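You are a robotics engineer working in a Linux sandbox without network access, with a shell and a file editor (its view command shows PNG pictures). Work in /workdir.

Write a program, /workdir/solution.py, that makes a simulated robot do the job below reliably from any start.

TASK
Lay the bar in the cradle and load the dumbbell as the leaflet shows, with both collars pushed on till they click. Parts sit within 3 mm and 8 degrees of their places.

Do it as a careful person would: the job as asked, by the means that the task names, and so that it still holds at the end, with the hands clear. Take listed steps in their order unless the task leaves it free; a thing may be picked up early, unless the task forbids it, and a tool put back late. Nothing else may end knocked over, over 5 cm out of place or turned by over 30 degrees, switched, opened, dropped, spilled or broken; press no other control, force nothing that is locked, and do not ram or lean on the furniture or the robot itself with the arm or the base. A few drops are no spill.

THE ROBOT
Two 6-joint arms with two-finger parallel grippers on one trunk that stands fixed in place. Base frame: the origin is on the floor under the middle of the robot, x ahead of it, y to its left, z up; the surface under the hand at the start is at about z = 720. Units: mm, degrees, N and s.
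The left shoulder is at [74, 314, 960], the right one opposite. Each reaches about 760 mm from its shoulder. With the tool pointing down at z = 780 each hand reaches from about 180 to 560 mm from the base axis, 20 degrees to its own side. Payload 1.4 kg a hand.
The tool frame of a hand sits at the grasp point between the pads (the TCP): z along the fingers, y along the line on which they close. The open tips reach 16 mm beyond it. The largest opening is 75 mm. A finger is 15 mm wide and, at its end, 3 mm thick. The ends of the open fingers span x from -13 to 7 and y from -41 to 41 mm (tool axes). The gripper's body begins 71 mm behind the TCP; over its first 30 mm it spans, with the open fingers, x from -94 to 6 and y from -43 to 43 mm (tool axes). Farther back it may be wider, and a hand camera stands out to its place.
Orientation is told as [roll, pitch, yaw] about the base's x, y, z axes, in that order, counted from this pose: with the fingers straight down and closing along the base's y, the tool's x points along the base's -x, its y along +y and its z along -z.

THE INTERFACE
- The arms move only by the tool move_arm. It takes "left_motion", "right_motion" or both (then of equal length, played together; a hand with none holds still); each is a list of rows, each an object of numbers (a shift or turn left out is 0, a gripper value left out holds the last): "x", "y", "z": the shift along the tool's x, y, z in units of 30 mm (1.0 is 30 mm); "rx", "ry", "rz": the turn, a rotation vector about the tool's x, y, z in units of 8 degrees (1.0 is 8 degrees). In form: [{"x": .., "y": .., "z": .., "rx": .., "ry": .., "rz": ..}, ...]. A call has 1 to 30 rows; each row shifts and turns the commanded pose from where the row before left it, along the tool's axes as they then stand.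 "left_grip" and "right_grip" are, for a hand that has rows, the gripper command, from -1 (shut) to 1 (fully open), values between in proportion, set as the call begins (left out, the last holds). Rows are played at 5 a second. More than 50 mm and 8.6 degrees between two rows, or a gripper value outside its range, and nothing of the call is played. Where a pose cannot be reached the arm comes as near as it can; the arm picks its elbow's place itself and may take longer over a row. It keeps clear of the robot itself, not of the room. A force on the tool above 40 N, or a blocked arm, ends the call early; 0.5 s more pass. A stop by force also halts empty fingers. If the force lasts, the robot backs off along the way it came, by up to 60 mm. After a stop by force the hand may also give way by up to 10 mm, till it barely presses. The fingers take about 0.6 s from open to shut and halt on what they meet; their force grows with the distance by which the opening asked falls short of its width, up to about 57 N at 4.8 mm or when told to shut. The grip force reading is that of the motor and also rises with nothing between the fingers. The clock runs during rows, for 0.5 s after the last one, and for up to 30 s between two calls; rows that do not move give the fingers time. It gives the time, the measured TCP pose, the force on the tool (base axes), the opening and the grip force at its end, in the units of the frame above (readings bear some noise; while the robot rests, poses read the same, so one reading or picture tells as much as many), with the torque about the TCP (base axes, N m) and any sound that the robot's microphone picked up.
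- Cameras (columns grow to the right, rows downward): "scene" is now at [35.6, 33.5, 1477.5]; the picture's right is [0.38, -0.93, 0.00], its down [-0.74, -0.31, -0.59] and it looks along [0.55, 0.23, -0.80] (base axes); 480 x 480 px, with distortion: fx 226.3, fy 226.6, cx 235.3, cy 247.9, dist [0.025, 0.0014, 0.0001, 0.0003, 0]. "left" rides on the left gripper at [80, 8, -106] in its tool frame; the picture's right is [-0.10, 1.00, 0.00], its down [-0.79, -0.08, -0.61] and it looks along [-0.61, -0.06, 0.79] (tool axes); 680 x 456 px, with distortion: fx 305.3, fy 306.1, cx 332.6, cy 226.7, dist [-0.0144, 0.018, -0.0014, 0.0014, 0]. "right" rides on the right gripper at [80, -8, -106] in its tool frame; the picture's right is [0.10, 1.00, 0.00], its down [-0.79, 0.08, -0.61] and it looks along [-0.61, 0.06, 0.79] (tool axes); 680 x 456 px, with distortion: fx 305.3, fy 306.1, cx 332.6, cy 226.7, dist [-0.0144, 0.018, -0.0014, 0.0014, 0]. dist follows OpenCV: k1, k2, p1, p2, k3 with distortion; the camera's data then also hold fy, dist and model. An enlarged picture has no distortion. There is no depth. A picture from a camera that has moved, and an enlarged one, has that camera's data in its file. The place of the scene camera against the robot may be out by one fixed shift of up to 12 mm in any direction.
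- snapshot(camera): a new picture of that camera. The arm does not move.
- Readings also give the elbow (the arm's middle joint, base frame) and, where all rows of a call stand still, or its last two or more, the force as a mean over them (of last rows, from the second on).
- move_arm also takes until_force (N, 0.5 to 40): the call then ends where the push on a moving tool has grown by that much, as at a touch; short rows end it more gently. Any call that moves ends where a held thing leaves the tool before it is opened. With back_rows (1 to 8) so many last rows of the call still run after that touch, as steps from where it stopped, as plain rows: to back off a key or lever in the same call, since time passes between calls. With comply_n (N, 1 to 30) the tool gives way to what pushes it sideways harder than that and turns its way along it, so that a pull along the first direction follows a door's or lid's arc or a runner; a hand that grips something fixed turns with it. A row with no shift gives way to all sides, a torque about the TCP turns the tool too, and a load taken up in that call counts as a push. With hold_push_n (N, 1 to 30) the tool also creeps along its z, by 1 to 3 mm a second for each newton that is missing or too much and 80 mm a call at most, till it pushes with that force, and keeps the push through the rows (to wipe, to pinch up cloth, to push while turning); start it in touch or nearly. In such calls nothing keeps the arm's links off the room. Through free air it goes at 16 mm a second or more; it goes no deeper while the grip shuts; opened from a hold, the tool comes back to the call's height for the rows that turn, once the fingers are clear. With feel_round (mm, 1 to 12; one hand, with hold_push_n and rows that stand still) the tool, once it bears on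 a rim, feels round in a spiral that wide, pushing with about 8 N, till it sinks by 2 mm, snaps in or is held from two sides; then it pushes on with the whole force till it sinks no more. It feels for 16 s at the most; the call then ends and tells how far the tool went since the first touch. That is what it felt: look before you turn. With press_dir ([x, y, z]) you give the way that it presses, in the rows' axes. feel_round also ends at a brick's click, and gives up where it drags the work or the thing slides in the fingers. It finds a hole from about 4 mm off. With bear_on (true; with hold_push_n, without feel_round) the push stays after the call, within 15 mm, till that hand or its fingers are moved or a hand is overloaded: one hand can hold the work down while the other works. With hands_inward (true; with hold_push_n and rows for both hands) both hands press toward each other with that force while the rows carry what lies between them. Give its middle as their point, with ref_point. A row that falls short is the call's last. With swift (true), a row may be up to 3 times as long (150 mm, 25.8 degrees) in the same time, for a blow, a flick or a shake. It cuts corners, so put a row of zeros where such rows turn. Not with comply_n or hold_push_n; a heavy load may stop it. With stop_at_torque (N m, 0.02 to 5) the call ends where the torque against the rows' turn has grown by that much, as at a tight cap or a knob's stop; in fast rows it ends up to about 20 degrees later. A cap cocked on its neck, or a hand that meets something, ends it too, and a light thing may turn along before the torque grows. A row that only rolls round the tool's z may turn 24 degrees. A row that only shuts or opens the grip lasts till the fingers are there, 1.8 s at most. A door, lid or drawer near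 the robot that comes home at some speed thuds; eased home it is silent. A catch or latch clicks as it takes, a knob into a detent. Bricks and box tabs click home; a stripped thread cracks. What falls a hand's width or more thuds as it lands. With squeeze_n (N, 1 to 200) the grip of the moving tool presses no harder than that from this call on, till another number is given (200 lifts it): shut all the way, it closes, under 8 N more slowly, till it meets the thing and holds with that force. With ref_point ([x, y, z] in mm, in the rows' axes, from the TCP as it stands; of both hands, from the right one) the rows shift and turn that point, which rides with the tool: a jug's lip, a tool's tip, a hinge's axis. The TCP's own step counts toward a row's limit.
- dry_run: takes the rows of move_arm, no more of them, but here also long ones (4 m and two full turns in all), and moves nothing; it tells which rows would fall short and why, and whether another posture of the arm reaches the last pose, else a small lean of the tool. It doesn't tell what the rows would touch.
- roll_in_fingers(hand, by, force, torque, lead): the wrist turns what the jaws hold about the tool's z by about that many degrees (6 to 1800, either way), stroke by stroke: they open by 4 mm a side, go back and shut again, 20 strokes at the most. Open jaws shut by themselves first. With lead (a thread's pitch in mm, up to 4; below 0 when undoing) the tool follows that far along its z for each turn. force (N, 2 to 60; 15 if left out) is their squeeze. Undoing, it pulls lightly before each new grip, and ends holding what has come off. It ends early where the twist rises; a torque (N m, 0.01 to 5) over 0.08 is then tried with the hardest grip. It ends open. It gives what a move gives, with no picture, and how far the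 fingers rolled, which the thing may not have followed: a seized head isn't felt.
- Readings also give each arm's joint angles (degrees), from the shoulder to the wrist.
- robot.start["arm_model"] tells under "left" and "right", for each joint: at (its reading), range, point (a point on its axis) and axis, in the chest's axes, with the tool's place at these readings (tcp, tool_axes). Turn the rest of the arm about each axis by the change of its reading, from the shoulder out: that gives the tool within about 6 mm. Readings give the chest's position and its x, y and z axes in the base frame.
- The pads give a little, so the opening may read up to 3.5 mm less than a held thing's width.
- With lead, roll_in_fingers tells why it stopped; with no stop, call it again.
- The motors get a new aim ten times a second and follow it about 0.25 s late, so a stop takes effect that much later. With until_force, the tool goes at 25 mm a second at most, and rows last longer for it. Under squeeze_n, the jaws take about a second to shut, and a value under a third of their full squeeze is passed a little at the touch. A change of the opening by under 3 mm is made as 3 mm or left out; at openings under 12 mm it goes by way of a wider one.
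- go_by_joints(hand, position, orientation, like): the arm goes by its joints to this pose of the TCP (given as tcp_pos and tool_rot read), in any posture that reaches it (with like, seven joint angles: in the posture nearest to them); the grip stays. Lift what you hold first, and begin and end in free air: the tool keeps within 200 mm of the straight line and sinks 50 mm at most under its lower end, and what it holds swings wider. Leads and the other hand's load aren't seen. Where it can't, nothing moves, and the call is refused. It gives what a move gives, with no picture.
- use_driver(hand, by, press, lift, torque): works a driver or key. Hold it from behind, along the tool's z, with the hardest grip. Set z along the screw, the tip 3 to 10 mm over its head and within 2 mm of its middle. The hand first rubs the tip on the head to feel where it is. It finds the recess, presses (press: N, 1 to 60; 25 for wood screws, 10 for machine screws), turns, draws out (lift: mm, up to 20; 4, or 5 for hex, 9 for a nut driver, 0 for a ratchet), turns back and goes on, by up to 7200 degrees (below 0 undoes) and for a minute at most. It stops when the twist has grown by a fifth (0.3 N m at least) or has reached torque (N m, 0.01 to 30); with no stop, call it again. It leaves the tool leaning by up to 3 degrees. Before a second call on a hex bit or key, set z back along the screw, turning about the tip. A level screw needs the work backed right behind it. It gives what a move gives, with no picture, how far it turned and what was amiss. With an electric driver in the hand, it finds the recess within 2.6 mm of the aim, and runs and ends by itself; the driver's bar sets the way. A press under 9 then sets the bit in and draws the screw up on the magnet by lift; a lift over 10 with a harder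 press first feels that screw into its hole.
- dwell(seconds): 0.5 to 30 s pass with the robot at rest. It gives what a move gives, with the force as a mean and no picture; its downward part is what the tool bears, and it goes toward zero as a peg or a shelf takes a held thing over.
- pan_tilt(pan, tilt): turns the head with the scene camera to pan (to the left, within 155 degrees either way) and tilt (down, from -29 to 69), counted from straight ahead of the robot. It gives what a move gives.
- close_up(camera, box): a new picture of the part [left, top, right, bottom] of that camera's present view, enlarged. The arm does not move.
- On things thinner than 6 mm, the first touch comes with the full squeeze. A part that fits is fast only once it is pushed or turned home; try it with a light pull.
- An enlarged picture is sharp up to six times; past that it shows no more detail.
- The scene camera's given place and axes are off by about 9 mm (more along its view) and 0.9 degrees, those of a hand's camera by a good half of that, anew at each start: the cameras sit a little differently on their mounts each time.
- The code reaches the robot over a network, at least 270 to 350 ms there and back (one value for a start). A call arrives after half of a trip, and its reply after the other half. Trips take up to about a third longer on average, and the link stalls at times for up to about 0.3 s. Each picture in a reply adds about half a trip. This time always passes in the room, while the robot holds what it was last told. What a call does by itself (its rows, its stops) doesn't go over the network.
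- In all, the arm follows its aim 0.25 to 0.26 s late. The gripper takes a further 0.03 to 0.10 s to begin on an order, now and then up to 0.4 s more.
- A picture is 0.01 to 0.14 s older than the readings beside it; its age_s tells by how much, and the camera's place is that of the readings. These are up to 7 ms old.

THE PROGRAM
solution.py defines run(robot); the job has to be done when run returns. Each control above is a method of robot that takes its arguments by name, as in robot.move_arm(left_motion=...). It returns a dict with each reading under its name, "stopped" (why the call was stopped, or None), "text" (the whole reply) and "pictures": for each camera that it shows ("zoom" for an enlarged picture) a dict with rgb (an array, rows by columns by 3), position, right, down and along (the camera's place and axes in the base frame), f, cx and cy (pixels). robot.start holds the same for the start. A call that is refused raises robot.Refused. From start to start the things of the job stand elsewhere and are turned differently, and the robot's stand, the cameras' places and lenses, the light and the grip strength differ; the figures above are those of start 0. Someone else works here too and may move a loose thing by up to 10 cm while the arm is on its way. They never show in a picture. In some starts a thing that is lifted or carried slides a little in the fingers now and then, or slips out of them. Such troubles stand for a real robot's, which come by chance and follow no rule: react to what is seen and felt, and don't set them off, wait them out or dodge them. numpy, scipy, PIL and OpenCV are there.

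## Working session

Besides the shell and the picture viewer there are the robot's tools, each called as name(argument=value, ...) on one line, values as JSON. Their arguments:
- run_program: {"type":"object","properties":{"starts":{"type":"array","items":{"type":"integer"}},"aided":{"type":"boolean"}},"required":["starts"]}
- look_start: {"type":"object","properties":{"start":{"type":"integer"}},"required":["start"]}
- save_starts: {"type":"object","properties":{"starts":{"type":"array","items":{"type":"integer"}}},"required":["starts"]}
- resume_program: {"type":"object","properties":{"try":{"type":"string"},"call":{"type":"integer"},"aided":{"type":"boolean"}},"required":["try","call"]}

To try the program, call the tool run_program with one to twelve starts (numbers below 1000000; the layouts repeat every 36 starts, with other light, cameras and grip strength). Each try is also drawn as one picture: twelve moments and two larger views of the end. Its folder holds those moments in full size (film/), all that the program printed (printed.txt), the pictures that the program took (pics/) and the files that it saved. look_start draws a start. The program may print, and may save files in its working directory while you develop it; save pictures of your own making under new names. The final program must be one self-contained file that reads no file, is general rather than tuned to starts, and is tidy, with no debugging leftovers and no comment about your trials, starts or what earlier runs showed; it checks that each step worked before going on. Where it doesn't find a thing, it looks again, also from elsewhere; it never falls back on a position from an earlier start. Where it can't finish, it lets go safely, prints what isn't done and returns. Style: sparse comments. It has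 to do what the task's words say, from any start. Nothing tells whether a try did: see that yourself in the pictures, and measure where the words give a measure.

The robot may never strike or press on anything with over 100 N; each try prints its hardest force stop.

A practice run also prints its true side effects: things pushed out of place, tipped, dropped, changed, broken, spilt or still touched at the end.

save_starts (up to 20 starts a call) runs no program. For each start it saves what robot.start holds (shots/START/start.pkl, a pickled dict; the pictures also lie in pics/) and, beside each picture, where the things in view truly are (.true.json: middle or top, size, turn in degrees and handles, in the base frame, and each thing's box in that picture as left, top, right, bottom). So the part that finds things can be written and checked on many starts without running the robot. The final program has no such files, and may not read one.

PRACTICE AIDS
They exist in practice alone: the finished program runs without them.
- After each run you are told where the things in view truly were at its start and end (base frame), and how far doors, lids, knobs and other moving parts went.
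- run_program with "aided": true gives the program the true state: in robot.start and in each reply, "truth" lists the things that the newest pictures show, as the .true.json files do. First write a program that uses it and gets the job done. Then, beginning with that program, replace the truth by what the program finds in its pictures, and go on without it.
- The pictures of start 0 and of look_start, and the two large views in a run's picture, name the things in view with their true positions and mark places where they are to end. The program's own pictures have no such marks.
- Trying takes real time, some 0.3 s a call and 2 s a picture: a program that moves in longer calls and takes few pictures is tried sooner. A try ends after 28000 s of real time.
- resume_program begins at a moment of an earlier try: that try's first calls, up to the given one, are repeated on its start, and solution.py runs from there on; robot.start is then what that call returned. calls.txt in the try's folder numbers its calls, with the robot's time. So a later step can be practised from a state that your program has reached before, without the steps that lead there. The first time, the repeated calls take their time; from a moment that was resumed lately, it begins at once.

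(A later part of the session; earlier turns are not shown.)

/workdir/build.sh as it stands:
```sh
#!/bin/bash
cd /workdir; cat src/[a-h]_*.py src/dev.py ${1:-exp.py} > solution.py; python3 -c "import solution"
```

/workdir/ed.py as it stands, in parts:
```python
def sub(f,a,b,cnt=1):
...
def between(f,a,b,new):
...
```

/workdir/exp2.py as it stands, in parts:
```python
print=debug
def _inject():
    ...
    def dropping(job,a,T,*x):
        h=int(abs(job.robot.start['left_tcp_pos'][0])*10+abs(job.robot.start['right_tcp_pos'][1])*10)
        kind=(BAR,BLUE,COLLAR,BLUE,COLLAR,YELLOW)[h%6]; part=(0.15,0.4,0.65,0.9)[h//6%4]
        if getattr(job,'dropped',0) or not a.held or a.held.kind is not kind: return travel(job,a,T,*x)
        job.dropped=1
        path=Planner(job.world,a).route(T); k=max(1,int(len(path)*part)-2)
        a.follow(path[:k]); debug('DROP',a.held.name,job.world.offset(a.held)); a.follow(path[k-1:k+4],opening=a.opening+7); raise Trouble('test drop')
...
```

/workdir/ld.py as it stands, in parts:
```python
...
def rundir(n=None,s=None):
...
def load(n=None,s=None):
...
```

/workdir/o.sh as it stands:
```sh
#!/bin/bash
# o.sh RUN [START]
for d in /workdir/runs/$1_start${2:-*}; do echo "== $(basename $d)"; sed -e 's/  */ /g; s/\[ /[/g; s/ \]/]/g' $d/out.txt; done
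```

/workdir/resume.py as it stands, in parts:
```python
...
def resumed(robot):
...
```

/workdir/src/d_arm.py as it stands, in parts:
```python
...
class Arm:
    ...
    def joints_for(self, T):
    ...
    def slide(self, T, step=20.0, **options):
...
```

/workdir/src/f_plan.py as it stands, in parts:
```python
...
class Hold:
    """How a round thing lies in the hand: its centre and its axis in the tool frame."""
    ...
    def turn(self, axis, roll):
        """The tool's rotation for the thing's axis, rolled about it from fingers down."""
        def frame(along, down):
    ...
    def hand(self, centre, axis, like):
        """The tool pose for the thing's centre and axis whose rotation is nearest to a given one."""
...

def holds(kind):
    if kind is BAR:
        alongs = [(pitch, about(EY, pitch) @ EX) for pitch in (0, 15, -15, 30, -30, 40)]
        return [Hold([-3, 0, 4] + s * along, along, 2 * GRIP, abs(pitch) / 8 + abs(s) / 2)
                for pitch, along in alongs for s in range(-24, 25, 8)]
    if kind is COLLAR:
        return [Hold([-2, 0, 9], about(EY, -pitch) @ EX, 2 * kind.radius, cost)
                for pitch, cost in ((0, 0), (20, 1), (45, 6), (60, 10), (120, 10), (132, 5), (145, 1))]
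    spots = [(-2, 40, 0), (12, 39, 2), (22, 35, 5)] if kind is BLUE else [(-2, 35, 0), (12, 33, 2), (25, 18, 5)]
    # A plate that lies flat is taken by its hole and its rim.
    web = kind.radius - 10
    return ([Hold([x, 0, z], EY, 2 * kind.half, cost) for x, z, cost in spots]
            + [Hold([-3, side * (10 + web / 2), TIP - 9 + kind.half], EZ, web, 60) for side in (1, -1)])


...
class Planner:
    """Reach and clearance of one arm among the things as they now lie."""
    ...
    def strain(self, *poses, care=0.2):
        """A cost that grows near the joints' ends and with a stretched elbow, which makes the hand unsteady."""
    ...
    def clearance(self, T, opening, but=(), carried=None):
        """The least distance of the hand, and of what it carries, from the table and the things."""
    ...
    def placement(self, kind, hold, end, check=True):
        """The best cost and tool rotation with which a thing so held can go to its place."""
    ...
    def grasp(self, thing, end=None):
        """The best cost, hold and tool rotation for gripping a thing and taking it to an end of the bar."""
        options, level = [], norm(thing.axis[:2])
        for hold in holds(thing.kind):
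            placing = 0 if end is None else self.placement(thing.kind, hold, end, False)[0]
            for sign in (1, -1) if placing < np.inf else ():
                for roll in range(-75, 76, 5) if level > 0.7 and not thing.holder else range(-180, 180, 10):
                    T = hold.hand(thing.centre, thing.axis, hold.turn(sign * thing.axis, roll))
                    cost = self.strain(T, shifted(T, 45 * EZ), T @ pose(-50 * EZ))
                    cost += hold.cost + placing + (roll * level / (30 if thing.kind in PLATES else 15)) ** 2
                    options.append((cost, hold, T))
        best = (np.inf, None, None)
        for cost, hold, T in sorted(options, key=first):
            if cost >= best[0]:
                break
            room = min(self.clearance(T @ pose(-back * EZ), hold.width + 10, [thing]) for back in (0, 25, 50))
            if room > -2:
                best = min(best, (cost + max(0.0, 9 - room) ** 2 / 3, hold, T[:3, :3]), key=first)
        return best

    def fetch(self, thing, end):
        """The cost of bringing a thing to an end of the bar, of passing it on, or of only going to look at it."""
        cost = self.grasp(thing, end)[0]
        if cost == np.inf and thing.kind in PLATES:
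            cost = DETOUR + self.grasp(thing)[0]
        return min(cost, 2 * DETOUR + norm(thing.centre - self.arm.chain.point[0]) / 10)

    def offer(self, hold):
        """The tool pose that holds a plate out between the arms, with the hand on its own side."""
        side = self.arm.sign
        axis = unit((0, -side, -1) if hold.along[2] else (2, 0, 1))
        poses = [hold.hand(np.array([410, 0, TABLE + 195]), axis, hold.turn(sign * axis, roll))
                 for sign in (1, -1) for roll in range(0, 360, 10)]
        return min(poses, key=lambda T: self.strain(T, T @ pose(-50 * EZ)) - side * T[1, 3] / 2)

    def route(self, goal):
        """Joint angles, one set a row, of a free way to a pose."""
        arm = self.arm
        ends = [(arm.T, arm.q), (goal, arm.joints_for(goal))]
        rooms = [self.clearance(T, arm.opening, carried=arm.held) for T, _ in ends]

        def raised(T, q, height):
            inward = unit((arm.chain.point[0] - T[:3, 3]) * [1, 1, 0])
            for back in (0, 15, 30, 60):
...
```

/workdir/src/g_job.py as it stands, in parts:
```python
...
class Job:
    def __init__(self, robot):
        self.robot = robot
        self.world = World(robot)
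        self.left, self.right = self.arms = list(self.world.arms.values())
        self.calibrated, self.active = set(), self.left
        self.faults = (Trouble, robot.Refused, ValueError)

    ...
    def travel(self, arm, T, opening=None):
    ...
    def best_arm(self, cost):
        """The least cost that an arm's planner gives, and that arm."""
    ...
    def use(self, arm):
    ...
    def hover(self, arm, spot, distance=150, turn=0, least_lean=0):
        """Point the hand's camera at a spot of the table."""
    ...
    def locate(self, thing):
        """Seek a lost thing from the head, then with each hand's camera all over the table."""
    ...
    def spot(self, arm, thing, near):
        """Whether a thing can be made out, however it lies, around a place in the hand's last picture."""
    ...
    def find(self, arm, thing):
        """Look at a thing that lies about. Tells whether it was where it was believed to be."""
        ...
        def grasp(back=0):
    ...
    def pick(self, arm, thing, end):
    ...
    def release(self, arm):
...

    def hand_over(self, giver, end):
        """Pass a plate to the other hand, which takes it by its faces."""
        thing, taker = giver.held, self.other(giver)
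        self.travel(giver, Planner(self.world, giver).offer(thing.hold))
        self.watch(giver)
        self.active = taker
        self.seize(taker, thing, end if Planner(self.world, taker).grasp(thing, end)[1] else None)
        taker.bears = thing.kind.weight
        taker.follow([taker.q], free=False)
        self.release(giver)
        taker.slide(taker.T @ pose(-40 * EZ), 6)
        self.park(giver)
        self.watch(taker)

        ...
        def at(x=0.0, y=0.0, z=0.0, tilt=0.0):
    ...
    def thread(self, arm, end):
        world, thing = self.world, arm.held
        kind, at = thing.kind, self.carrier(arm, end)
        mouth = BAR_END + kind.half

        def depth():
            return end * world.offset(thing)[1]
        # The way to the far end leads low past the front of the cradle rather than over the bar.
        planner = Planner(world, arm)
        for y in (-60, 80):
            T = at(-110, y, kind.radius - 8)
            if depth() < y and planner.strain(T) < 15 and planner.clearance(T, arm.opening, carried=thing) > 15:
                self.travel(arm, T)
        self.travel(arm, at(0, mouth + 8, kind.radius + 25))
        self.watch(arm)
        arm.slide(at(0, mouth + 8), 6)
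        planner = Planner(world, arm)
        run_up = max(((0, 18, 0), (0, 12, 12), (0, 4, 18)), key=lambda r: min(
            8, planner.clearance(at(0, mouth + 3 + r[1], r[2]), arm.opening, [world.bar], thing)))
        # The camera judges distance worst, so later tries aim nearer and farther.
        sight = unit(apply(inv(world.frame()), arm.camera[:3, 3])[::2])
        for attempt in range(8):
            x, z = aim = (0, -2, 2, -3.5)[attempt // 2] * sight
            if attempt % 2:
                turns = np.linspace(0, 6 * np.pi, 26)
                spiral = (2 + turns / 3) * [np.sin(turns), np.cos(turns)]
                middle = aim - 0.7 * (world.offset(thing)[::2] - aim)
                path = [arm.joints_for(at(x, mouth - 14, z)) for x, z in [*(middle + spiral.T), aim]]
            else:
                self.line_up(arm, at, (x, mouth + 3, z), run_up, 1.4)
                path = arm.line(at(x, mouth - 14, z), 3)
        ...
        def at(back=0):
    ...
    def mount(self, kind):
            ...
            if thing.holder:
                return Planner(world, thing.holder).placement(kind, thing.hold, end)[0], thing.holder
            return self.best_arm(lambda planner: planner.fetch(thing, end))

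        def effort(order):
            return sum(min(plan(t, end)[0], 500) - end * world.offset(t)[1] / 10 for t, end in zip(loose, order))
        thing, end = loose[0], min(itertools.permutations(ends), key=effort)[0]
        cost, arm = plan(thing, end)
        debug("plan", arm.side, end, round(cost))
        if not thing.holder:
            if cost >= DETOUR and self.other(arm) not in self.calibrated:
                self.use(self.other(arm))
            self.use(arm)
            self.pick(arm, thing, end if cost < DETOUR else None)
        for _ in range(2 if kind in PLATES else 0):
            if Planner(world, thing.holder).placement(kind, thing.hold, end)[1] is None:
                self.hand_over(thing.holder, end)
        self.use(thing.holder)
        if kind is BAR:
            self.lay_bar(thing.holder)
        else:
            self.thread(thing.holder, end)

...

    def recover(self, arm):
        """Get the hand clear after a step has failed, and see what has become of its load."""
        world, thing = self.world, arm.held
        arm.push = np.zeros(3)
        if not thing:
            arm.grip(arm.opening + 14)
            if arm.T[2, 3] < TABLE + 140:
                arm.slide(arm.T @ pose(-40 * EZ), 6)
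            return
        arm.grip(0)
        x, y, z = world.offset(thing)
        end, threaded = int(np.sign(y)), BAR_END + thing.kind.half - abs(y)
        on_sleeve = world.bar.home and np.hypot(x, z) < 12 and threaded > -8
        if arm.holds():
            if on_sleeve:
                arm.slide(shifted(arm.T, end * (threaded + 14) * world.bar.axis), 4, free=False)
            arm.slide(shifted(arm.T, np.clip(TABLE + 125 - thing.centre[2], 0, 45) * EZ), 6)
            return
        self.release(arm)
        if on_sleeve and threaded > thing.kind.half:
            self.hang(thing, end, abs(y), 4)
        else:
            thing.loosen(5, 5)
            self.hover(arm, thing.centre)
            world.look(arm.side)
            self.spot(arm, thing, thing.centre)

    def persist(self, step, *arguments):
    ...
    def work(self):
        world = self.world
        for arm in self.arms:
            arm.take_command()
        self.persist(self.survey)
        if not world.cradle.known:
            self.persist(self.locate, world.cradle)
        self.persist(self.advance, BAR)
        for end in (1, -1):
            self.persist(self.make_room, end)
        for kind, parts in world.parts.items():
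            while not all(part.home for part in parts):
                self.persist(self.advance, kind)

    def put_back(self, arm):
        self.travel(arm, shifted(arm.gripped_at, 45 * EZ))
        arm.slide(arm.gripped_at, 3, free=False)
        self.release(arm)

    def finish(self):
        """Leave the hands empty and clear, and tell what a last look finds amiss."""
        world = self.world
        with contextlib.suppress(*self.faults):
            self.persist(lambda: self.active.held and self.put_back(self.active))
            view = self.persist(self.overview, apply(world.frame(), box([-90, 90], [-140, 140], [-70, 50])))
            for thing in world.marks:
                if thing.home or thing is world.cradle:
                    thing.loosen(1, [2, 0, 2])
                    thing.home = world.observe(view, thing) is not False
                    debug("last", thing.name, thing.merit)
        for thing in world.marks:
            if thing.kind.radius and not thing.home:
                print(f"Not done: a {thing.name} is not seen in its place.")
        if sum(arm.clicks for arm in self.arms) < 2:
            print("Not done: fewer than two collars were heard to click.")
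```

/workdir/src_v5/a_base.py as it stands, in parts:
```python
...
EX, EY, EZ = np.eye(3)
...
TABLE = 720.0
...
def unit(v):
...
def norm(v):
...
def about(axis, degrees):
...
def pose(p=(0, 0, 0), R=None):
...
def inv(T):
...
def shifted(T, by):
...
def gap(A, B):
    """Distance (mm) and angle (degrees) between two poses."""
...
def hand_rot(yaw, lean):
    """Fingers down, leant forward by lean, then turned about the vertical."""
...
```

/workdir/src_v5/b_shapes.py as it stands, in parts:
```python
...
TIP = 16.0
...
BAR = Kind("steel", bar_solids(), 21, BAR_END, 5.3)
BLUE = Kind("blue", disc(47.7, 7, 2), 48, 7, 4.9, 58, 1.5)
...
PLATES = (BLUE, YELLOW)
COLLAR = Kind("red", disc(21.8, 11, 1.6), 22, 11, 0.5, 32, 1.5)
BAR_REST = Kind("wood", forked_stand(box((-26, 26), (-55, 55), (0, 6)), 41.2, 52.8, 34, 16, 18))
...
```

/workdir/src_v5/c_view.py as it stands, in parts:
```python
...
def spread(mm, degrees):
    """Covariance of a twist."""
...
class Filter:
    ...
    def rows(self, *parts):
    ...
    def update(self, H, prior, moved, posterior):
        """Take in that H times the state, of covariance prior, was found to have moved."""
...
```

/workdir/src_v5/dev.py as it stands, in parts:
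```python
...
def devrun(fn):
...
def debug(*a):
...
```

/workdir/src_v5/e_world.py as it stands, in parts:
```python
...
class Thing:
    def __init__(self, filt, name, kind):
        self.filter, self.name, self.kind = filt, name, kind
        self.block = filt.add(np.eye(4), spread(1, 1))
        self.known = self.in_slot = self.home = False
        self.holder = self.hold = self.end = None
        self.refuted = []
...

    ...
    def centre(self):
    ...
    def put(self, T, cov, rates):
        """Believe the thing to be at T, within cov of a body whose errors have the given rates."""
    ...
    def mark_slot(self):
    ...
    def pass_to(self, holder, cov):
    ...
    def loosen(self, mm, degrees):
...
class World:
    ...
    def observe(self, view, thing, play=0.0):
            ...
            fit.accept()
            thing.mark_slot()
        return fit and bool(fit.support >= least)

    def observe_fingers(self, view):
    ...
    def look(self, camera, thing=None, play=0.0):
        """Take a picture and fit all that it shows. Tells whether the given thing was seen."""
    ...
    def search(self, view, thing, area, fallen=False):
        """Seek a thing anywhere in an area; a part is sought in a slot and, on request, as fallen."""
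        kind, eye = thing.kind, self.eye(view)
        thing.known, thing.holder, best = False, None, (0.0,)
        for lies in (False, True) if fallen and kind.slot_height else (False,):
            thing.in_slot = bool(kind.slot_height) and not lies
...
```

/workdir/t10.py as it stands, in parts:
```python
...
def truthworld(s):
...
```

View /workdir/tmp/m.png

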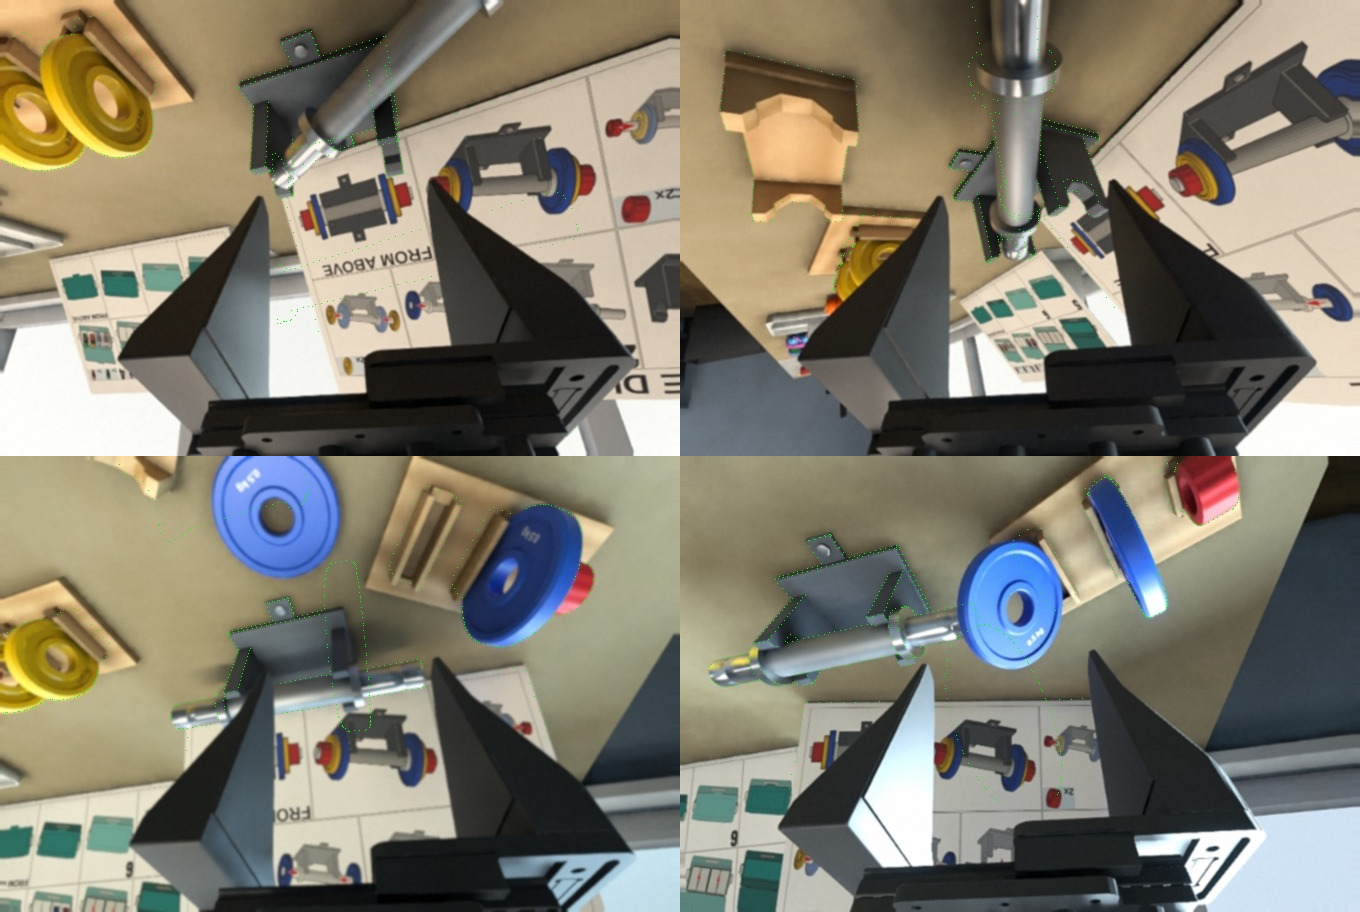

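```bash
cd /workdir && python3 - <<'E'
from ed import *
sub('src/e_world.py',"""    if kind is BAR:
        return [(25,""","""    if kind is BAR and fallen:
        return [(height, about(EZ, a) @ about(EX, tilt), spread([6, 8, 7], [6, 0.1, 4]))
                for height, tilt in ((38, 12), (50, 22), (85, 0)) for a in range(0, 360 if tilt else 180, 6)]
    if kind is BAR:
        return [(25,""")
sub('src/e_world.py',"if fallen and kind.slot_height else","if fallen and kind.radius else")
sub('src/e_world.py','''"""Seek a thing anywhere in an area; a part is sought in a slot and, on request, as fallen."""''','''"""Seek a thing anywhere in an area, as it is laid out and, on request, as it may have fallen."""''')
sub('src/e_world.py',"self.known = self.in_slot = self.home = False","self.known = self.seen = self.in_slot = self.home = False")
sub('src/e_world.py',"""            thing.mark_slot()
        return fit and""","""            thing.mark_slot()
            thing.seen = True
        return fit and""")
sub('src/g_job.py',"""        for attempt in range(8):
            x, z = aim = (0, -2, 2, -3.5)[attempt // 2] * sight""","""        for attempt in range(10):
            x, z = aim = (0, -2, 2, -4, 4)[attempt // 2] * sight""")
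sub('src/g_job.py',"""        for y in (-60, 80):
            T = at(-110, y, kind.radius - 8)
            if depth() < y and""","""        for y, x in itertools.product((-60, 80), (-85, -100, -115)):
            T = at(x, y, kind.radius - 8)
            if depth() < y - 20 and""")
sub('src/g_job.py',"for _ in range(2 if kind in PLATES else 0):","for _ in range(0 if kind is BAR else 2):")
sub('src/g_job.py','debug("plan", arm.side, end, round(cost))','debug("plan", arm.side, end, round(min(cost, 999)))')
sub('src/f_plan.py',"if cost == np.inf and thing.kind in PLATES:","if cost == np.inf and thing.kind is not BAR:")
sub('src/f_plan.py',"""    spots = [(-2, 40, 0)""","""    if kind is BAR_REST:
        return [Hold([0, side * 47, TIP + 9], EY, 11.6) for side in (1, -1)]
    spots = [(-2, 40, 0)""")
between('src/f_plan.py',"    def offer","    def route",'''    def offer(self, hold, axis=None):
        """The tool pose that holds a part out between the arms, with the hand on its own side."""
        side = self.arm.sign
        axis = unit(axis if axis else (2, 0, 1) if hold.along[1] else (0, -side, -1))
        poses = [hold.hand(np.array([410, 0, TABLE + 195]), axis, hold.turn(sign * axis, roll))
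                 for sign in (1, -1) for roll in range(0, 360, 10)]
        return min(poses, key=lambda T: self.strain(T, T @ pose(-50 * EZ)) - side * T[1, 3] / 2)

''')
sub('src/g_job.py',"self.calibrated, self.active = set(), self.left","self.calibrated, self.active, self.dropped = set(), self.left, False")
sub('src/g_job.py',"""        else:
            thing.loosen(5, 5)
""","""        else:
            self.dropped = True
            thing.loosen(5, 5)
""")
sub('src/g_job.py',"""                self.persist(self.advance, kind)
""","""                self.persist(self.advance, kind)
        if self.dropped and world.bar_rest.seen:
            self.persist(self.tidy, world.bar_rest, world.bar_rest.T)
""")
sub('src/g_job.py',"""    def put_back(self, arm):
        self.travel(arm, shifted(arm.gripped_at, 45 * EZ))
        arm.slide(arm.gripped_at, 3, free=False)
        self.release(arm)

""","")
sub('src/g_job.py',"self.put_back(self.active)","self.put_down(self.active, self.active.gripped_at)")
sub('src/g_job.py',"""    def hand_over(self, giver, end):
        \"\"\"Pass a plate to the other hand, which takes it by its faces.\"\"\"""","""    def put_down(self, arm, T):
        self.travel(arm, shifted(T, 45 * EZ))
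        arm.slide(T, 3, free=False)
        self.release(arm)

    def hand_over(self, giver, end):
        \"\"\"Pass a part to the other hand, for a better hold.\"\"\"""")
sub('src/g_job.py',"""    def recover(self, arm):""","""    def tidy(self, thing, place):
        \"\"\"Put a stand back if something that fell has knocked it aside.\"\"\"
        if not thing.known:
            self.locate(thing)
        arm = thing.holder or self.best_arm(lambda planner: planner.grasp(thing)[0])[1]
        self.use(arm)
        if not thing.holder:
            self.hover(arm, thing.centre)
            self.find(arm, thing)
        place = min(place, place @ pose(R=about(EZ, 180)), key=lambda T: gap(T, thing.T)[1])
        if not thing.holder and np.greater(gap(place, thing.T), (35, 20)).any():
            self.pick(arm, thing, None)
        debug("tidy", gap(place, thing.T))
        if thing.holder:
            self.put_down(arm, place @ inv(thing.block.value))

    def recover(self, arm):""")
E
sed -i 's/job.dropped=1/job.tested=1/; s/job,.dropped.,0/job,"tested",0/' exp2.py; ./build.sh exp2.py
cat > t31.py <<'E'
from t10 import *
def test(g,tk,hi,ax):
        w=truthworld(12); w.bar.put(w.frame(),S.spread(1,1),w.filter.rows()); w.bar.end=0
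        t=w.parts[S.COLLAR][0]; A,B=w.arms[g],w.arms[tk]; h=S.holds(S.COLLAR)[hi]
        for x in (A,B): x.q=x.joints_for(S.pose([170, 540 * x.sign, 1000], S.hand_rot(50 * x.sign, 0)))
        T=S.Planner(w,A).offer(h,ax); c0=S.Planner(w,A).strain(T,T@S.pose(-50*S.EZ))
        if c0==np.inf: return '   -A-   '
        A.q=A.joints_for(T); A.opening=h.width
        t.put(T@S.pose(h.at,np.c_[S.EY,h.along,np.cross(S.EY,h.along)]),S.spread(1,1),w.filter.rows()); t.pass_to(A,S.spread(1,1)); A.held=t
        P=S.Planner(w,B); out=f'{c0:.0f}{T[:3,2].round(1)}'
        for e in (1,-1):
            c,hb,R=P.grasp(t,e)
            out+=f' {c:2.0f}/{P.clearance(hb.hand(t.centre,t.axis,R),58,[t]):.0f}' if hb else ' -'
        return out+' |'
for g,tk,s in (('left','right',1),('right','left',-1)):
  for hi in (0,3,4,6): print(g,hi,*[test(g,tk,hi,ax) for ax in ((0,-s,-1),(0,1,0),(1,-s,-.5),(2,0,1))])
E
python3 t31.py
```

```text
left 0 2[ 0.9  0.4 -0.4] - 48/-2 | 0[ 0.9  0.  -0.5] - - |    -A-    0[ 0.2 -0.9 -0.3] - 47/-1 |
left 3 0[ 0.1 -1.  -0.3] - 34/-1 | 3[ 0.5 -0.9 -0.2] -  1/9 | 0[ 0.2 -0.9 -0.2] - 26/5 |    -A-   
left 4 0[ 0.4 -0.4 -0.8] - 28/4 | 0[ 0.  -0.9 -0.5] - 38/-0 | 0[ 0.2 -0.9 -0.2] - 44/-1 | 1[ 1.   0.  -0.1] - 32/5 |
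left 6 0[ 0.8 -0.2 -0.6] - - | 0[ 0.1 -0.6 -0.8] - - | 0[-0.2 -0.9 -0.5] - 51/-1 | 0[ 0.8 -0.5 -0.3] - - |
right 0 2[ 0.9 -0.4 -0.4] 38/-0 47/-0 | 0[ 0.6  0.  -0.8] - - |    -A-    0[ 0.2  0.9 -0.3] 44/-0 52/-1 |
right 3 0[ 0.1  1.  -0.3] 29/2 31/2 | 3[ 0.5  0.9 -0.2]  2/9 - | 0[ 0.2  0.9 -0.2] 18/4 28/4 |    -A-   
right 4 0[ 0.4  0.4 -0.8] 12/6 22/6 | 0[ 0.   0.9 -0.5] 34/5 44/5 | 0[ 0.2  0.9 -0.2] 34/-1 36/-1 | 1[ 1.   0.  -0.1] 23/5 32/5 |
right 6 0[ 0.8  0.2 -0.6] - - | 0[ 0.7  0.6 -0.4] - - | 0[-0.2  0.9 -0.5] 49/-2 59/-2 | 0[ 0.8  0.5 -0.3] 66/-3 76/-3 |
```

```bash
cd /workdir && cat > t32.py <<'E'
from t10 import *
for s in (19,5,12,4,14,25,33):
    w=truthworld(s); w.bar.put(w.frame(),S.spread(1,1),w.filter.rows()); w.bar.end=0
    for k in S.PLATES:
        for t in w.parts[k]: t.known=False
    print(s,w.cradle.centre[:2],*[f'{a.side[0]}{e:+d}'+str([round(min(99,S.Planner(w,a,True).placement(S.COLLAR,h,e)[0])) for h in S.holds(S.COLLAR)[2:6]]) for a in w.arms.values() for e in (1,-1)])
E
python3 t32.py; ./o.sh 038 127 | tail -6 | cut -c1-200; python3 show.py 038 127 176 198 l | cut -c1-150
```

```text
19 [470. 140.] l+1[1, 99, 99, 10] l-1[99, 99, 99, 99] r+1[99, 99, 99, 99] r-1[99, 99, 0, 0]
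5 [470.  90.] l+1[5, 99, 11, 1] l-1[99, 99, 99, 99] r+1[99, 99, 99, 99] r-1[19, 99, 0, 0]
12 [570. 140.] l+1[6, 99, 99, 7] l-1[99, 99, 99, 99] r+1[99, 99, 99, 99] r-1[99, 99, 0, 0]
4 [620. 190.] l+1[99, 99, 99, 13] l-1[99, 99, 99, 99] r+1[99, 99, 99, 99] r-1[99, 99, 2, 2]
14 [470.  40.] l+1[1, 99, 0, 0] l-1[99, 99, 99, 99] r+1[99, 99, 99, 99] r-1[8, 99, 0, 0]
25 [520. 240.] l+1[15, 99, 99, 99] l-1[99, 99, 99, 99] r+1[99, 99, 99, 99] r-1[99, 99, 0, 0]
33 [570. 240.] l+1[99, 99, 99, 99] l-1[99, 99, 99, 99] r+1[99, 99, 99, 99] r-1[99, 99, 1, 1]
170 TROUBLE 'test drop')
176 spot collar True [-19.5 262.2 -57.5] [0.01 -0.02 1.] False
176 plan left 1 444
194 collar opening 42.9 [-0.48 -0.85 0.59]
196 TROUBLE 'the left arm cannot bring the collar to its place')
198 OverflowError('cannot convert float infinity to integer') [('work', 1768), ('persist', 1748), ('advance', 1714), ('mount', 1694)]
176 LOOK cra85 blu91 blu100 yel96 col33 bar83 | col[-20. 261. -57.] e[  20.4 -122.7  105.5]
186 LOOK cra84 blu83 blu97 yel100 col99 bar90 | 
188 LOOK cra96 blu94 col87 col100 | col[-20. 261. -57.] e[ 0.1  0.4 -1. ]
191 LOOK cra94 blu76 col88 col86 | col[-20. 261. -57.] e[-0.1  0.2 -0.9]
196 LOOK cra88 blu81 blu97 yel100 col75 col93 | col[-21. 261. -14.] e[ 0.3  0.6 -0.6]
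```

```bash
cd /workdir && python3 - <<'E'
from ed import *
sub('src/f_plan.py',"def holds(kind):\n","def holds(kind, to_pass_on):\n")
sub('src/f_plan.py',"""        return [Hold([-2, 0, 9], about(EY, -pitch) @ EX, 2 * kind.radius, cost)
                for pitch, cost in ((0, 0), (20, 1), (45, 6), (60, 10), (120, 10), (132, 5), (145, 1))]
""","""        pitches = (60, 10), (75, 12), (0, 0), (20, 1), (45, 6), (120, 10), (132, 5), (145, 1)
        return [Hold([-2, 0, 9], about(EY, -pitch) @ EX, 2 * kind.radius, cost)
                for pitch, cost in (pitches[:2] if to_pass_on else pitches)]
""")
sub('src/f_plan.py',"for hold in holds(thing.kind):","for hold in holds(thing.kind, end is None):")
sub('t31.py',"S.holds(S.COLLAR)","S.holds(S.COLLAR,0)")
sub('t31.py',"for e in (1,-1):","for e in (B.sign,None):")
sub('t31.py',"(0,3,4,6)","(0,1)")
sub('t31.py',"((0,-s,-1),(0,1,0),(1,-s,-.5),(2,0,1))","((0,1,0),(0,-s,-.25),(.25,-s,0),(-.25,-s,0),(0,-s,.2))")
E
./build.sh exp2.py; python3 t31.py
```

```text
left 0 3[ 0.5 -0.9 -0.2]  1/9 61/-1 | 0[ 0.5 -0.8 -0.2]  2/10 - | 13[ 0.6 -0.7 -0.3]  6/6 12/10 | 0[ 0.2 -1.  -0.2]  1/9 75/1 |    -A-   
left 1 3[ 0.2 -1.  -0.1]  5/9 64/-0 | 0[ 0.2 -1.  -0.1]  3/11 - | 13[-0. -1. -0.]  2/13 12/14 | 5[-0.2 -0.9 -0.3] 26/7 40/8 |    -A-   
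right 0 3[ 0.5  0.9 -0.2]  2/9 65/1 | 0[ 0.5  0.8 -0.2]  2/11 - | 13[ 0.6  0.7 -0.3]  8/6 12/10 | 0[ 0.2  1.  -0.2]  2/9 75/1 |    -A-   
right 1 3[ 0.2  1.  -0.1]  5/7 64/0 | 0[ 0.2  1.  -0.1]  4/11 - | 13[-0.  1. -0.]  2/13 12/14 | 5[-0.2  0.9 -0.3] 27/5 40/8 |    -A-   
```

```bash
cd /workdir && python3 - <<'E'
from ed import *
sub('src/f_plan.py',"def offer(self, hold, axis=None):","def offer(self, thing):")
sub('src/f_plan.py',"""        side = self.arm.sign
        axis = unit(axis if axis else (2, 0, 1) if hold.along[1] else (0, -side, -1))
""","""        side, hold = self.arm.sign, thing.hold
        axis = unit((1, -4 * side, 0) if thing.kind is COLLAR else (2, 0, 1) if hold.along[1] else (0, -side, -1))
""")
sub('src/g_job.py',"offer(thing.hold)","offer(thing)")
E
cat > exp1.py <<'E'
print=debug
def main(robot):
    job=resumed(robot); job.calibrated={job.left}; arm=job.left; world=job.world
    job.dropped=True; world.bar_rest.seen=True
    t=[t for t in world.marks if t.hold and t.end is None and not t.in_slot][0]
    world.look('left'); job.spot(arm,t,t.centre)
    try:
        if not world.bar.home: job.persist(job.advance,BAR)
        elif t.kind is COLLAR:
            for _ in range(2): job.persist(job.advance,COLLAR)
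        else:
            job.persist(job.advance,BLUE)
        job.persist(job.tidy,world.bar_rest,world.bar_rest.T)
    finally: pass
run=devrun(main)
E
python3 resume.py 038 127 176 exp1.py
```

```text
(no output)
```

resume_program(try="038_start127", call=175, aided=true)

```text
start 127: the program ran to its end; ended at 717 s after 88 calls; force stops 0; side effects: db collar0 is still touched; picture: runs/039_start127/film.png
truly, at the start (base frame, mm): dumbbell bar middle [338.0, 64.0, 741.0], turned 45.0 degrees; blue weight plate middle [332.0, 338.0, 778.0], turned -25.0 degrees; yellow weight plate middle [355.0, -79.0, 767.0], turned -160.0 degrees; blue weight plate middle [306.0, 284.0, 778.0], turned -25.0 degrees; yellow weight plate middle [375.0, -136.0, 767.0], turned -160.0 degrees; red collar middle [359.0, 392.0, 752.0], turned -25.0 degrees; red collar middle [390.0, -194.0, 752.0], turned 20.0 degrees; bar rest middle [300.0, 140.0, 737.0], turned -90.0 degrees; plate rest middle [372.0, -137.0, 732.0], turned -70.0 degrees; orange wound rope middle [401.0, -300.0, 736.0], turned -92.0 degrees; plate rest middle [335.0, 337.0, 735.0], turned -115.0 degrees; white rope tray middle [324.0, -445.0, 745.0], turned -90.0 degrees; leaflet middle [650.0, 174.0, 853.0], turned -70.0 degrees
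truly, at the end (base frame, mm): dumbbell bar middle [469.0, 139.0, 788.0], turned 90.0 degrees; blue weight plate middle [469.0, 66.0, 787.0], turned 0.0 degrees; yellow weight plate middle [469.0, 54.0, 787.0], turned 0.0 degrees; red collar middle [385.0, 0.0, 903.0], turned 0.0 degrees; red collar middle [390.0, -194.0, 752.0], turned 20.0 degrees; plate rest middle [372.0, -137.0, 732.0], turned -70.0 degrees; bar rest middle [300.0, 140.0, 737.0], turned -90.0 degrees; leaflet middle [650.0, 174.0, 853.0], turned -70.0 degrees; orange wound rope middle [401.0, -300.0, 736.0], turned -92.0 degrees; plate rest middle [337.0, 338.0, 735.0], turned -115.0 degrees
```

```bash
cd /workdir && python3 s.py 039; python3 resume.py 038 117 29 exp1.py
```

```text
start127  <1 spot collar True [-19.3 262.2 -57.7] [ 0.02 -0.01 1. ] False>  <1 plan left 1 222>  co co <30 TROUBLE 'the fingers missed the collar')>  <31 plan left 1 999>  co <42 TROUBLE 'the fingers missed the collar')>  <43 plan left 1 999>  co <53 TROUBLE 'the fingers missed the collar')>  <54 plan left 1 999>  co <65 TROUBLE 'the fingers missed the collar')>  <66 plan left 1 999>  co <76 TROUBLE 'the fingers missed the collar')>  <77 plan left 1 999>  co <87 TROUBLE 'the fingers missed the collar')>  <88 Trouble('the fingers missed the collar') [('persist', 1777), ('advanc>  []
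```

resume_program(try="038_start117", call=28, aided=true)

```text
start 117: the program ran to its end; ended at 176 s after 32 calls; force stops 0; side effects: none; picture: runs/040_start117/film.png
truly, at the start (base frame, mm): dumbbell bar middle [434.0, 139.0, 745.0], turned -43.0 degrees; blue weight plate middle [418.0, 362.0, 778.0], turned -8.0 degrees; yellow weight plate middle [423.0, -32.0, 767.0], turned 174.0 degrees; blue weight plate middle [409.0, 303.0, 778.0], turned -8.0 degrees; yellow weight plate middle [416.0, -92.0, 767.0], turned 174.0 degrees; red collar middle [428.0, 421.0, 752.0], turned -8.0 degrees; red collar middle [404.0, -151.0, 752.0], turned -6.0 degrees; bar rest middle [349.0, 90.0, 737.0], turned -90.0 degrees; plate rest middle [413.0, -92.0, 732.0], turned -96.0 degrees; plate rest middle [422.0, 361.0, 735.0], turned -98.0 degrees; orange wound rope middle [452.0, -350.0, 736.0], turned -92.0 degrees; leaflet middle [666.0, 219.0, 853.0], turned -81.0 degrees
truly, at the end (base frame, mm): dumbbell bar middle [519.0, 89.0, 788.0], turned -90.0 degrees; blue weight plate middle [418.0, 362.0, 778.0], turned -8.0 degrees; yellow weight plate middle [423.0, -32.0, 767.0], turned 174.0 degrees; blue weight plate middle [409.0, 303.0, 778.0], turned -8.0 degrees; yellow weight plate middle [416.0, -92.0, 767.0], turned 174.0 degrees; red collar middle [404.0, -151.0, 752.0], turned -6.0 degrees; bar rest middle [349.0, 90.0, 737.0], turned -90.0 degrees; plate rest middle [413.0, -92.0, 732.0], turned -96.0 degrees; plate rest middle [422.0, 361.0, 735.0], turned -98.0 degrees; white rope tray middle [375.0, -495.0, 745.0], turned -90.0 degrees; leaflet middle [666.0, 219.0, 853.0], turned -81.0 degrees; blue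 wound rope middle [335.0, -706.0, 736.0], turned -2.0 degrees; orange wound rope middle [452.0, -350.0, 736.0], turned -92.0 degrees
```

```bash
cd /workdir && python3 s.py 040; python3 resume.py 038 122 71 exp1.py
```

```text
start117  <1 spot bar True [-51.2 56.9 -29.1] [ 0.45 -0.86 0.24] False>  baL25.. <32 tidy (0.11885420324712716, 0.15884486076875645)>  []
```

resume_program(try="038_start122", call=70, aided=true)

```text
start 122: the program ran to its end; ended at 618 s after 146 calls; force stops 0; side effects: db rest was pushed out of place; picture: runs/041_start122/film.png
truly, at the start (base frame, mm): dumbbell bar middle [382.0, 12.0, 741.0], turned 71.0 degrees; blue weight plate middle [409.0, 227.0, 778.0], turned 16.0 degrees; yellow weight plate middle [412.0, -154.0, 767.0], turned 177.0 degrees; blue weight plate middle [425.0, 169.0, 778.0], turned 16.0 degrees; yellow weight plate middle [409.0, -214.0, 767.0], turned 177.0 degrees; red collar middle [394.0, 285.0, 752.0], turned 16.0 degrees; red collar middle [401.0, -274.0, 752.0], turned -3.0 degrees; orange wound rope middle [401.0, -400.0, 736.0], turned -92.0 degrees; plate rest middle [406.0, -214.0, 732.0], turned -93.0 degrees; plate rest middle [413.0, 228.0, 735.0], turned -74.0 degrees; white rope tray middle [324.0, -545.0, 745.0], turned -90.0 degrees; white rope tray middle [520.0, -545.0, 745.0], turned -90.0 degrees; bar rest middle [300.0, 40.0, 737.0], turned -90.0 degrees
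truly, at the end (base frame, mm): dumbbell bar middle [469.0, 40.0, 788.0], turned 90.0 degrees; blue weight plate middle [406.0, 255.0, 778.0], turned 16.0 degrees; yellow weight plate middle [412.0, -154.0, 767.0], turned 177.0 degrees; blue weight plate middle [469.0, -33.0, 787.0], turned 180.0 degrees; yellow weight plate middle [409.0, -214.0, 767.0], turned 177.0 degrees; red collar middle [393.0, 313.0, 752.0], turned 16.0 degrees; red collar middle [401.0, -274.0, 752.0], turned -3.0 degrees; bar rest middle [213.0, 43.0, 737.0], turned -15.0 degrees; white rope tray middle [324.0, -545.0, 745.0], turned -90.0 degrees; blue wound rope middle [285.0, -756.0, 736.0], turned -2.0 degrees; orange wound rope middle [401.0, -400.0, 736.0], turned -92.0 degrees; plate rest middle [410.0, 256.0, 735.0], turned -74.0 degrees; white rope tray middle [520.0, -545.0, 745.0], turned -90.0 degrees
```

```bash
cd /workdir && python3 s.py 041
```

```text
start122  <1 spot blue plate True [-127.7 42.1 -54.8] [-0.09 0.61 0.78] False>  <8 spot blue plate True [-126.7 36.6 -59.8] [ 0. -0. 1.] False>  <10 TROUBLE 'the blue plate cannot be gripped as it lies')>  <11 plan right -1 261>  bl blL40..> <60 spot bar rest False [-168.9 -0.2 -67.2] [-0. 1. 0.] False>  <60 TROUBLE 'the bar rest is not where it was')>  <65 located bar rest [-224.6 -0.1 -67.2] [-1. 0.1 0. ] False>  ba <81 TROUBLE 'the fingers missed the bar rest')>  ba <99 TROUBLE 'the fingers missed the bar rest')>  ba <119 TROUBLE 'the fingers missed the bar rest')>  ba <142 TROUBLE 'the fingers missed the bar rest')>  <145 spot bar rest False [-255.4 4.1 -66.5] [-0.96 0.27 0.01] False>  <145 TROUBLE 'the bar rest is not where it was')>  <146 Trouble('the bar rest is not where it was') [('persist', 1777), ('ti>  []
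```

```bash
cd /workdir && ./o.sh 039 | grep opening; ./o.sh 041 | grep opening; ls runs/039_start127/ov* | head -12 | xargs -n1 basename | tr '\n' ' '; ls runs/041_start122/ov* | xargs -n1 basename | tr '\n' ' ';  python3 show.py 039 127 19 31 fF | cut -c1-150;  python3 show.py 041 122 66 82 fF | cut -c1-150
```

```text
17 collar opening 42.9 [0. 0.5 1.2]
30 collar opening 53.9 [-0.18 -0.4 -0.31]
42 collar opening 55.7 [-0.09 -0.06 -0.96]
53 collar opening 54.3 [0.42 -0.15 0.35]
65 collar opening 54.3 [1.4 0.3 -0.4]
76 collar opening 54.1 [-0.09 0.26 -0.39]
87 collar opening 55.0 [-0.4 -0.9 -1.1]
20 blue plate opening 37.8 [0.63 0.46 0.57]
33 blue plate opening 13.8 [1.3 0.4 0.6]
81 bar rest opening 0.0 [7. -65.1 52.3]
99 bar rest opening 0.0 [-13. -33.4 83.1]
119 bar rest opening 0.0 [-91. 11.3 94.]
142 bar rest opening 0.0 [-243.6 -91.7 94.4]
ov_001.jpg ov_011.jpg ov_013.jpg ov_016.jpg ov_019.jpg ov_022.jpg ov_024.jpg ov_026.jpg ov_029.jpg ov_033.jpg ov_035.jpg ov_037.jpg ov_001.jpg ov_008.jpg ov_010.jpg ov_013.jpg ov_015.jpg ov_018.jpg ov_022.jpg ov_024.jpg ov_026.jpg ov_028.jpg ov_032.jpg ov_040.jpg ov_043.jpg ov_047.jpg ov_049.jpg ov_051.jpg ov_053.jpg ov_058.jpg ov_060.jpg ov_067.jpg ov_069.jpg ov_071.jpg ov_077.jpg ov_085.jpg ov_087.jpg ov_089.jpg ov_095.jpg ov_103.jpg ov_105.jpg ov_107.jpg ov_115.jpg ov_122.jpg ov_124.jpg ov_126.jpg ov_135.jpg ov_145.jpg 21 l 42 to [408.   8. 919.] err [-29.5  -2.5 -10.6] [ -0.3  -0.1   0.3  -0.6  -0.1 -43.4] F [0. 1. 4.] 42.9
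23 r 27 to [356. -82. 931.] err [-1.1 -1.1 -2.4] [-0.1  0.1  0.4  0.2  0.2  0.4] F [ 0. -1.  3.] 75.0
25 r 3 to [370. -54. 926.] err [ 1.1 -0.6  1.8] [-0.1 -0.4  0.  -0.1  0.3 -0.2] F [-4. -2.  2.] 75.0
27 r 5 to [375. -36. 920.] err [ 0.1 -0.4  0.2] [-0.1  0.  -0.  -0.  -0.2 -0. ] F [-4. -3.  3.] 58.1
28 r 7 to [382.  -9. 910.] err [ 0.4 -0.1  0.2] [-0.1  0.2 -0.1 -0.3 -0.3  0.2] F [-3. -3.  3.] 58.1
66 l 24 to [240.  39. 900.] err [-5.3 -3.4 -3.2] [ 0.5  0.8 -0.2  0.2 -1.1  0.5] F [-0.  2.  3.] 74.9
68 l 15 to [254.  30. 824.] err [ 0.7 -0.3 -1.3] [-0.1  0.1  0.1 -0.4 -0.1  0.2] F [1. 0. 3.] 74.9
70 l 5 to [164.  54. 795.] err [ 69.2 -18.2  19. ] [ -9.8   5.5 -13.6   8.6   0.6 -10.3] F [ 4. -4. -1.] 74.9
72 l 21 to [163.  54. 776.] err [ 80.3 -23.4  25.7] [-11.1   4.7 -15.3   9.8   0.7 -11.1] F [ 3. -5. -2.] 25.9
73 l 21 to [163.  54. 776.] err [ 75.6 -23.8  27.9] [-10.6   3.6 -14.3   9.4   0.2 -10.6] F [ 0. -1.  3.] 25.9
74 l 21 to [163.  54. 776.] err [ 72.3 -25.   28.9] [-10.1   3.1 -13.8   9.    0.1 -10.1] F [ 1. -0.  3.] 25.9
75 l 20 to [163.  54. 776.] err [ 70.  -26.3  30. ] [ -9.8   2.4 -13.2   8.4  -0.1  -9.7] F [ 1. -0.  3.] 25.9
76 l 20 to [163.  54. 746.] err [ 68.2 -23.6  25.2] [ -9.6   1.5 -11.6   8.    0.1  -9.7] F [ 2. -2.  0.] 25.9
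78 l 19 to [163.  54. 746.] err [ 66.  -27.6  40.9] [ -9.   -1.3 -11.7   9.8  -0.   -9.3] F [1. 1. 2.] 25.9
79 l 19 to [163.  54. 746.] err [ 63.4 -26.3  46.3] [ -8.8  -2.5 -11.5  10.8   0.   -8.9] F [0. 0. 4.] 25.9
80 l 19 to [163.  54. 746.] err [ 60.2 -21.2  53. ] [ -8.7  -3.3 -11.9  13.5  -0.1  -8.9] F [ 4. -4. -1.] 25.9
```

```bash
cd /workdir && cat > t30.py <<'E'
from ld import *
for r,s,n in ((39,127,21),(41,122,70)):
    log=pickle.load(open(rundir(r,s)+'/log.pkl','rb'))
    for e in log:
        if e[0]=='note' and e[1]=='follow' and e[2]['n']==n: k=e[2]; print(k['n'],np.degrees(k['want']).round(1),np.degrees(k['got']).round(1),k['gotT'][:3].round(2))
    e=[e for e in log if e[0]!='note'][n][2]
    print([l[:330] for l in e['text'].split('\n')[17:] if not l.startswith(('truth','chest','head'))], [k for k in e if not k.startswith(('left_','right_'))])
import collections
C=collections.Counter(); errs=[]
for d in glob.glob('runs/03[378]_*'):
    log=pickle.load(open(d+'/log.pkl','rb'))
    for e in log:
        if e[0]!='note': C.update(e[2].keys())
        elif e[1]=='follow': errs.append((np.degrees(abs(e[2]['got']-e[2]['want']).max()).round(1),np.linalg.norm((e[2]['gotT']-e[2]['wantT'])[:3,3]).round(),d[5:],e[2]['n'],e[2]['rows']))
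print({k:v for k,v in C.items() if v<3000}); print([(float(a),float(b),*c) for a,b,*c in sorted(errs)[::-1][:14]])
E
python3 t30.py
```

```text
21 [ 21.9  28.8 144.2 -66.9  37.  161. ] [ 21.6  28.7 144.5 -67.5  36.9 117.6] [[ -0.63  -0.74   0.24 378.43]
 [ -0.35  -0.01  -0.94   5.41]
 [  0.7   -0.67  -0.25 908.74]]
["left joints allow a turn about the tool's z of: [230.0, 0.0]"] ['stopped', 'text', 'clock', "left joints allow a turn about the tool's z of", 'chest position', 'chest axes', 'head pan, tilt', 'truth', 'pictures']
70 [ 72.5  20.4 125.2  33.   89.9 -29.4] [ 62.7  25.9 111.6  41.6  90.5 -39.7] [[  0.27   0.96   0.01 232.96]
 [  0.96  -0.27   0.01  35.34]
 [  0.01   0.    -1.   814.27]]
['right_elbow: [82.0, -343.8, 1221.9]', "left joints allow a turn about the tool's z of: [0.0, -160.0]"] ['stopped', 'text', 'clock', 'left hand out of reach, approached as far as the arm can', "left joints allow a turn about the tool's z of", 'chest position', 'chest axes', 'head pan, tilt', 'truth', 'pictures']
{'arm_model': 36, "right joints allow a turn about the tool's z of": 1001, 'taken': 2680, '1.73 times; it has an f, cx and cy of its own': 1, 'left_mean force': 858, 'right_mean force': 858, 'heard': 64, '4.86 times; it has an f, cx and cy of its own': 2, '1.75 times; it has an f, cx and cy of its own': 3, '4.85 times; it has an f, cx and cy of its own': 1, '1.98 times; it has an f, cx and cy of its own': 1, 'stopped in row 10 (left hand)': 1, '5.24 times; it has an f, cx and cy of its own': 1, '1.55 times; it has an f, cx and cy of its own': 4, 'stopped in row 7 (left hand)': 4, '4.15 times; it has an f, cx and cy of its own': 2, '1.89 times; it has an f, cx and cy of its own': 1, '5.23 times; it has an f, cx and cy of its own': 3, '1.83 times; it has an f, cx and cy of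 its own': 1, '4.96 times; it has an f, cx and cy of its own': 1, '1.85 times; it has an f, cx and cy of its own': 1, '1.48 times; it has an f, cx and cy of its own': 7, '4.25 times; it has an f, cx and cy of its own': 1, '1.62 times; it has an f, cx and cy of its own': 3, 'stopped in row 5 (right hand)': 1, '1.16 times; it has an f, cx and cy of its own': 1, '4.41 times; it has an f, cx and cy of its own': 1, '4.58 times; it has an f, cx and cy of its own': 3, '1.50 times; it has an f, cx and cy of its own': 1, 'stopped in row 11 (left hand)': 1, 'stopped in row 8 (left hand)': 3, '4.11 times; it has an f, cx and cy of its own': 1, '1.45 times; it has an f, cx and cy of its own': 1, '3.82 times; it has an f, cx and cy of its own': 2, '1.90 times; it has an f, cx and cy of its own': 2, '4.72 times; it has an f, cx and cy of its own': 1, '1.49 times; it has an f, cx and cy of its own': 2, '4.22 times; it has an f, cx and cy of its own': 3, '1.60 times; it has an f, cx and cy of its own': 2, '1.47 times; it has an f, cx and cy of its own': 2, 'stopped in row 13 (left hand)': 1, '1.53 times; it has an f, cx and cy of its own': 1, '1.15 times; it has an f, cx and cy of its own': 1, '4.45 times; it has an f, cx and cy of its own': 3, '1.94 times; it has an f, cx and cy of its own': 1, '5.12 times; it has an f, cx and cy of its own': 1, '1.39 times; it has an f, cx and cy of its own': 1, '3.91 times; it has an f, cx and cy of its own': 3, '1.91 times; it has an f, cx and cy of its own': 1, '4.92 times; it has an f, cx and cy of its own': 1, '1.65 times; it has an f, cx and cy of its own': 1, '4.29 times; it has an f, cx and cy of its own': 1, '1.95 times; it has an f, cx and cy of its own': 1, '5.18 times; it has an f, cx and cy of its own': 1, '1.67 times; it has an f, cx and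 cy of its own': 1, '1.68 times; it has an f, cx and cy of its own': 1, '1.99 times; it has an f, cx and cy of its own': 1, '1.93 times; it has an f, cx and cy of its own': 1, '1.70 times; it has an f, cx and cy of its own': 1, '1.97 times; it has an f, cx and cy of its own': 1, '5.07 times; it has an f, cx and cy of its own': 1, '4.01 times; it has an f, cx and cy of its own': 1, 'stops so far': 158, 'stopped in row 11 (right hand)': 1, 'stopped in row 10 (right hand)': 1, '4.81 times; it has an f, cx and cy of its own': 1}
[(24.8, 139.0, '037_start104', 190, 10), (22.2, 81.0, '033_start88', 23, 10), (21.9, 169.0, '033_start84', 94, 22), (4.4, 23.0, '033_start88', 103, 16), (4.4, 11.0, '038_start126', 235, 18), (3.4, 10.0, '038_start126', 240, 11), (3.3, 11.0, '033_start78', 132, 8), (3.2, 31.0, '038_start118', 78, 5), (3.2, 20.0, '038_start126', 188, 29), (3.2, 20.0, '038_start126', 88, 29), (3.2, 15.0, '038_start126', 281, 28), (3.1, 9.0, '038_start126', 269, 25), (3.0, 19.0, '038_start122', 42, 8), (2.9, 7.0, '038_start126', 237, 2)]
```

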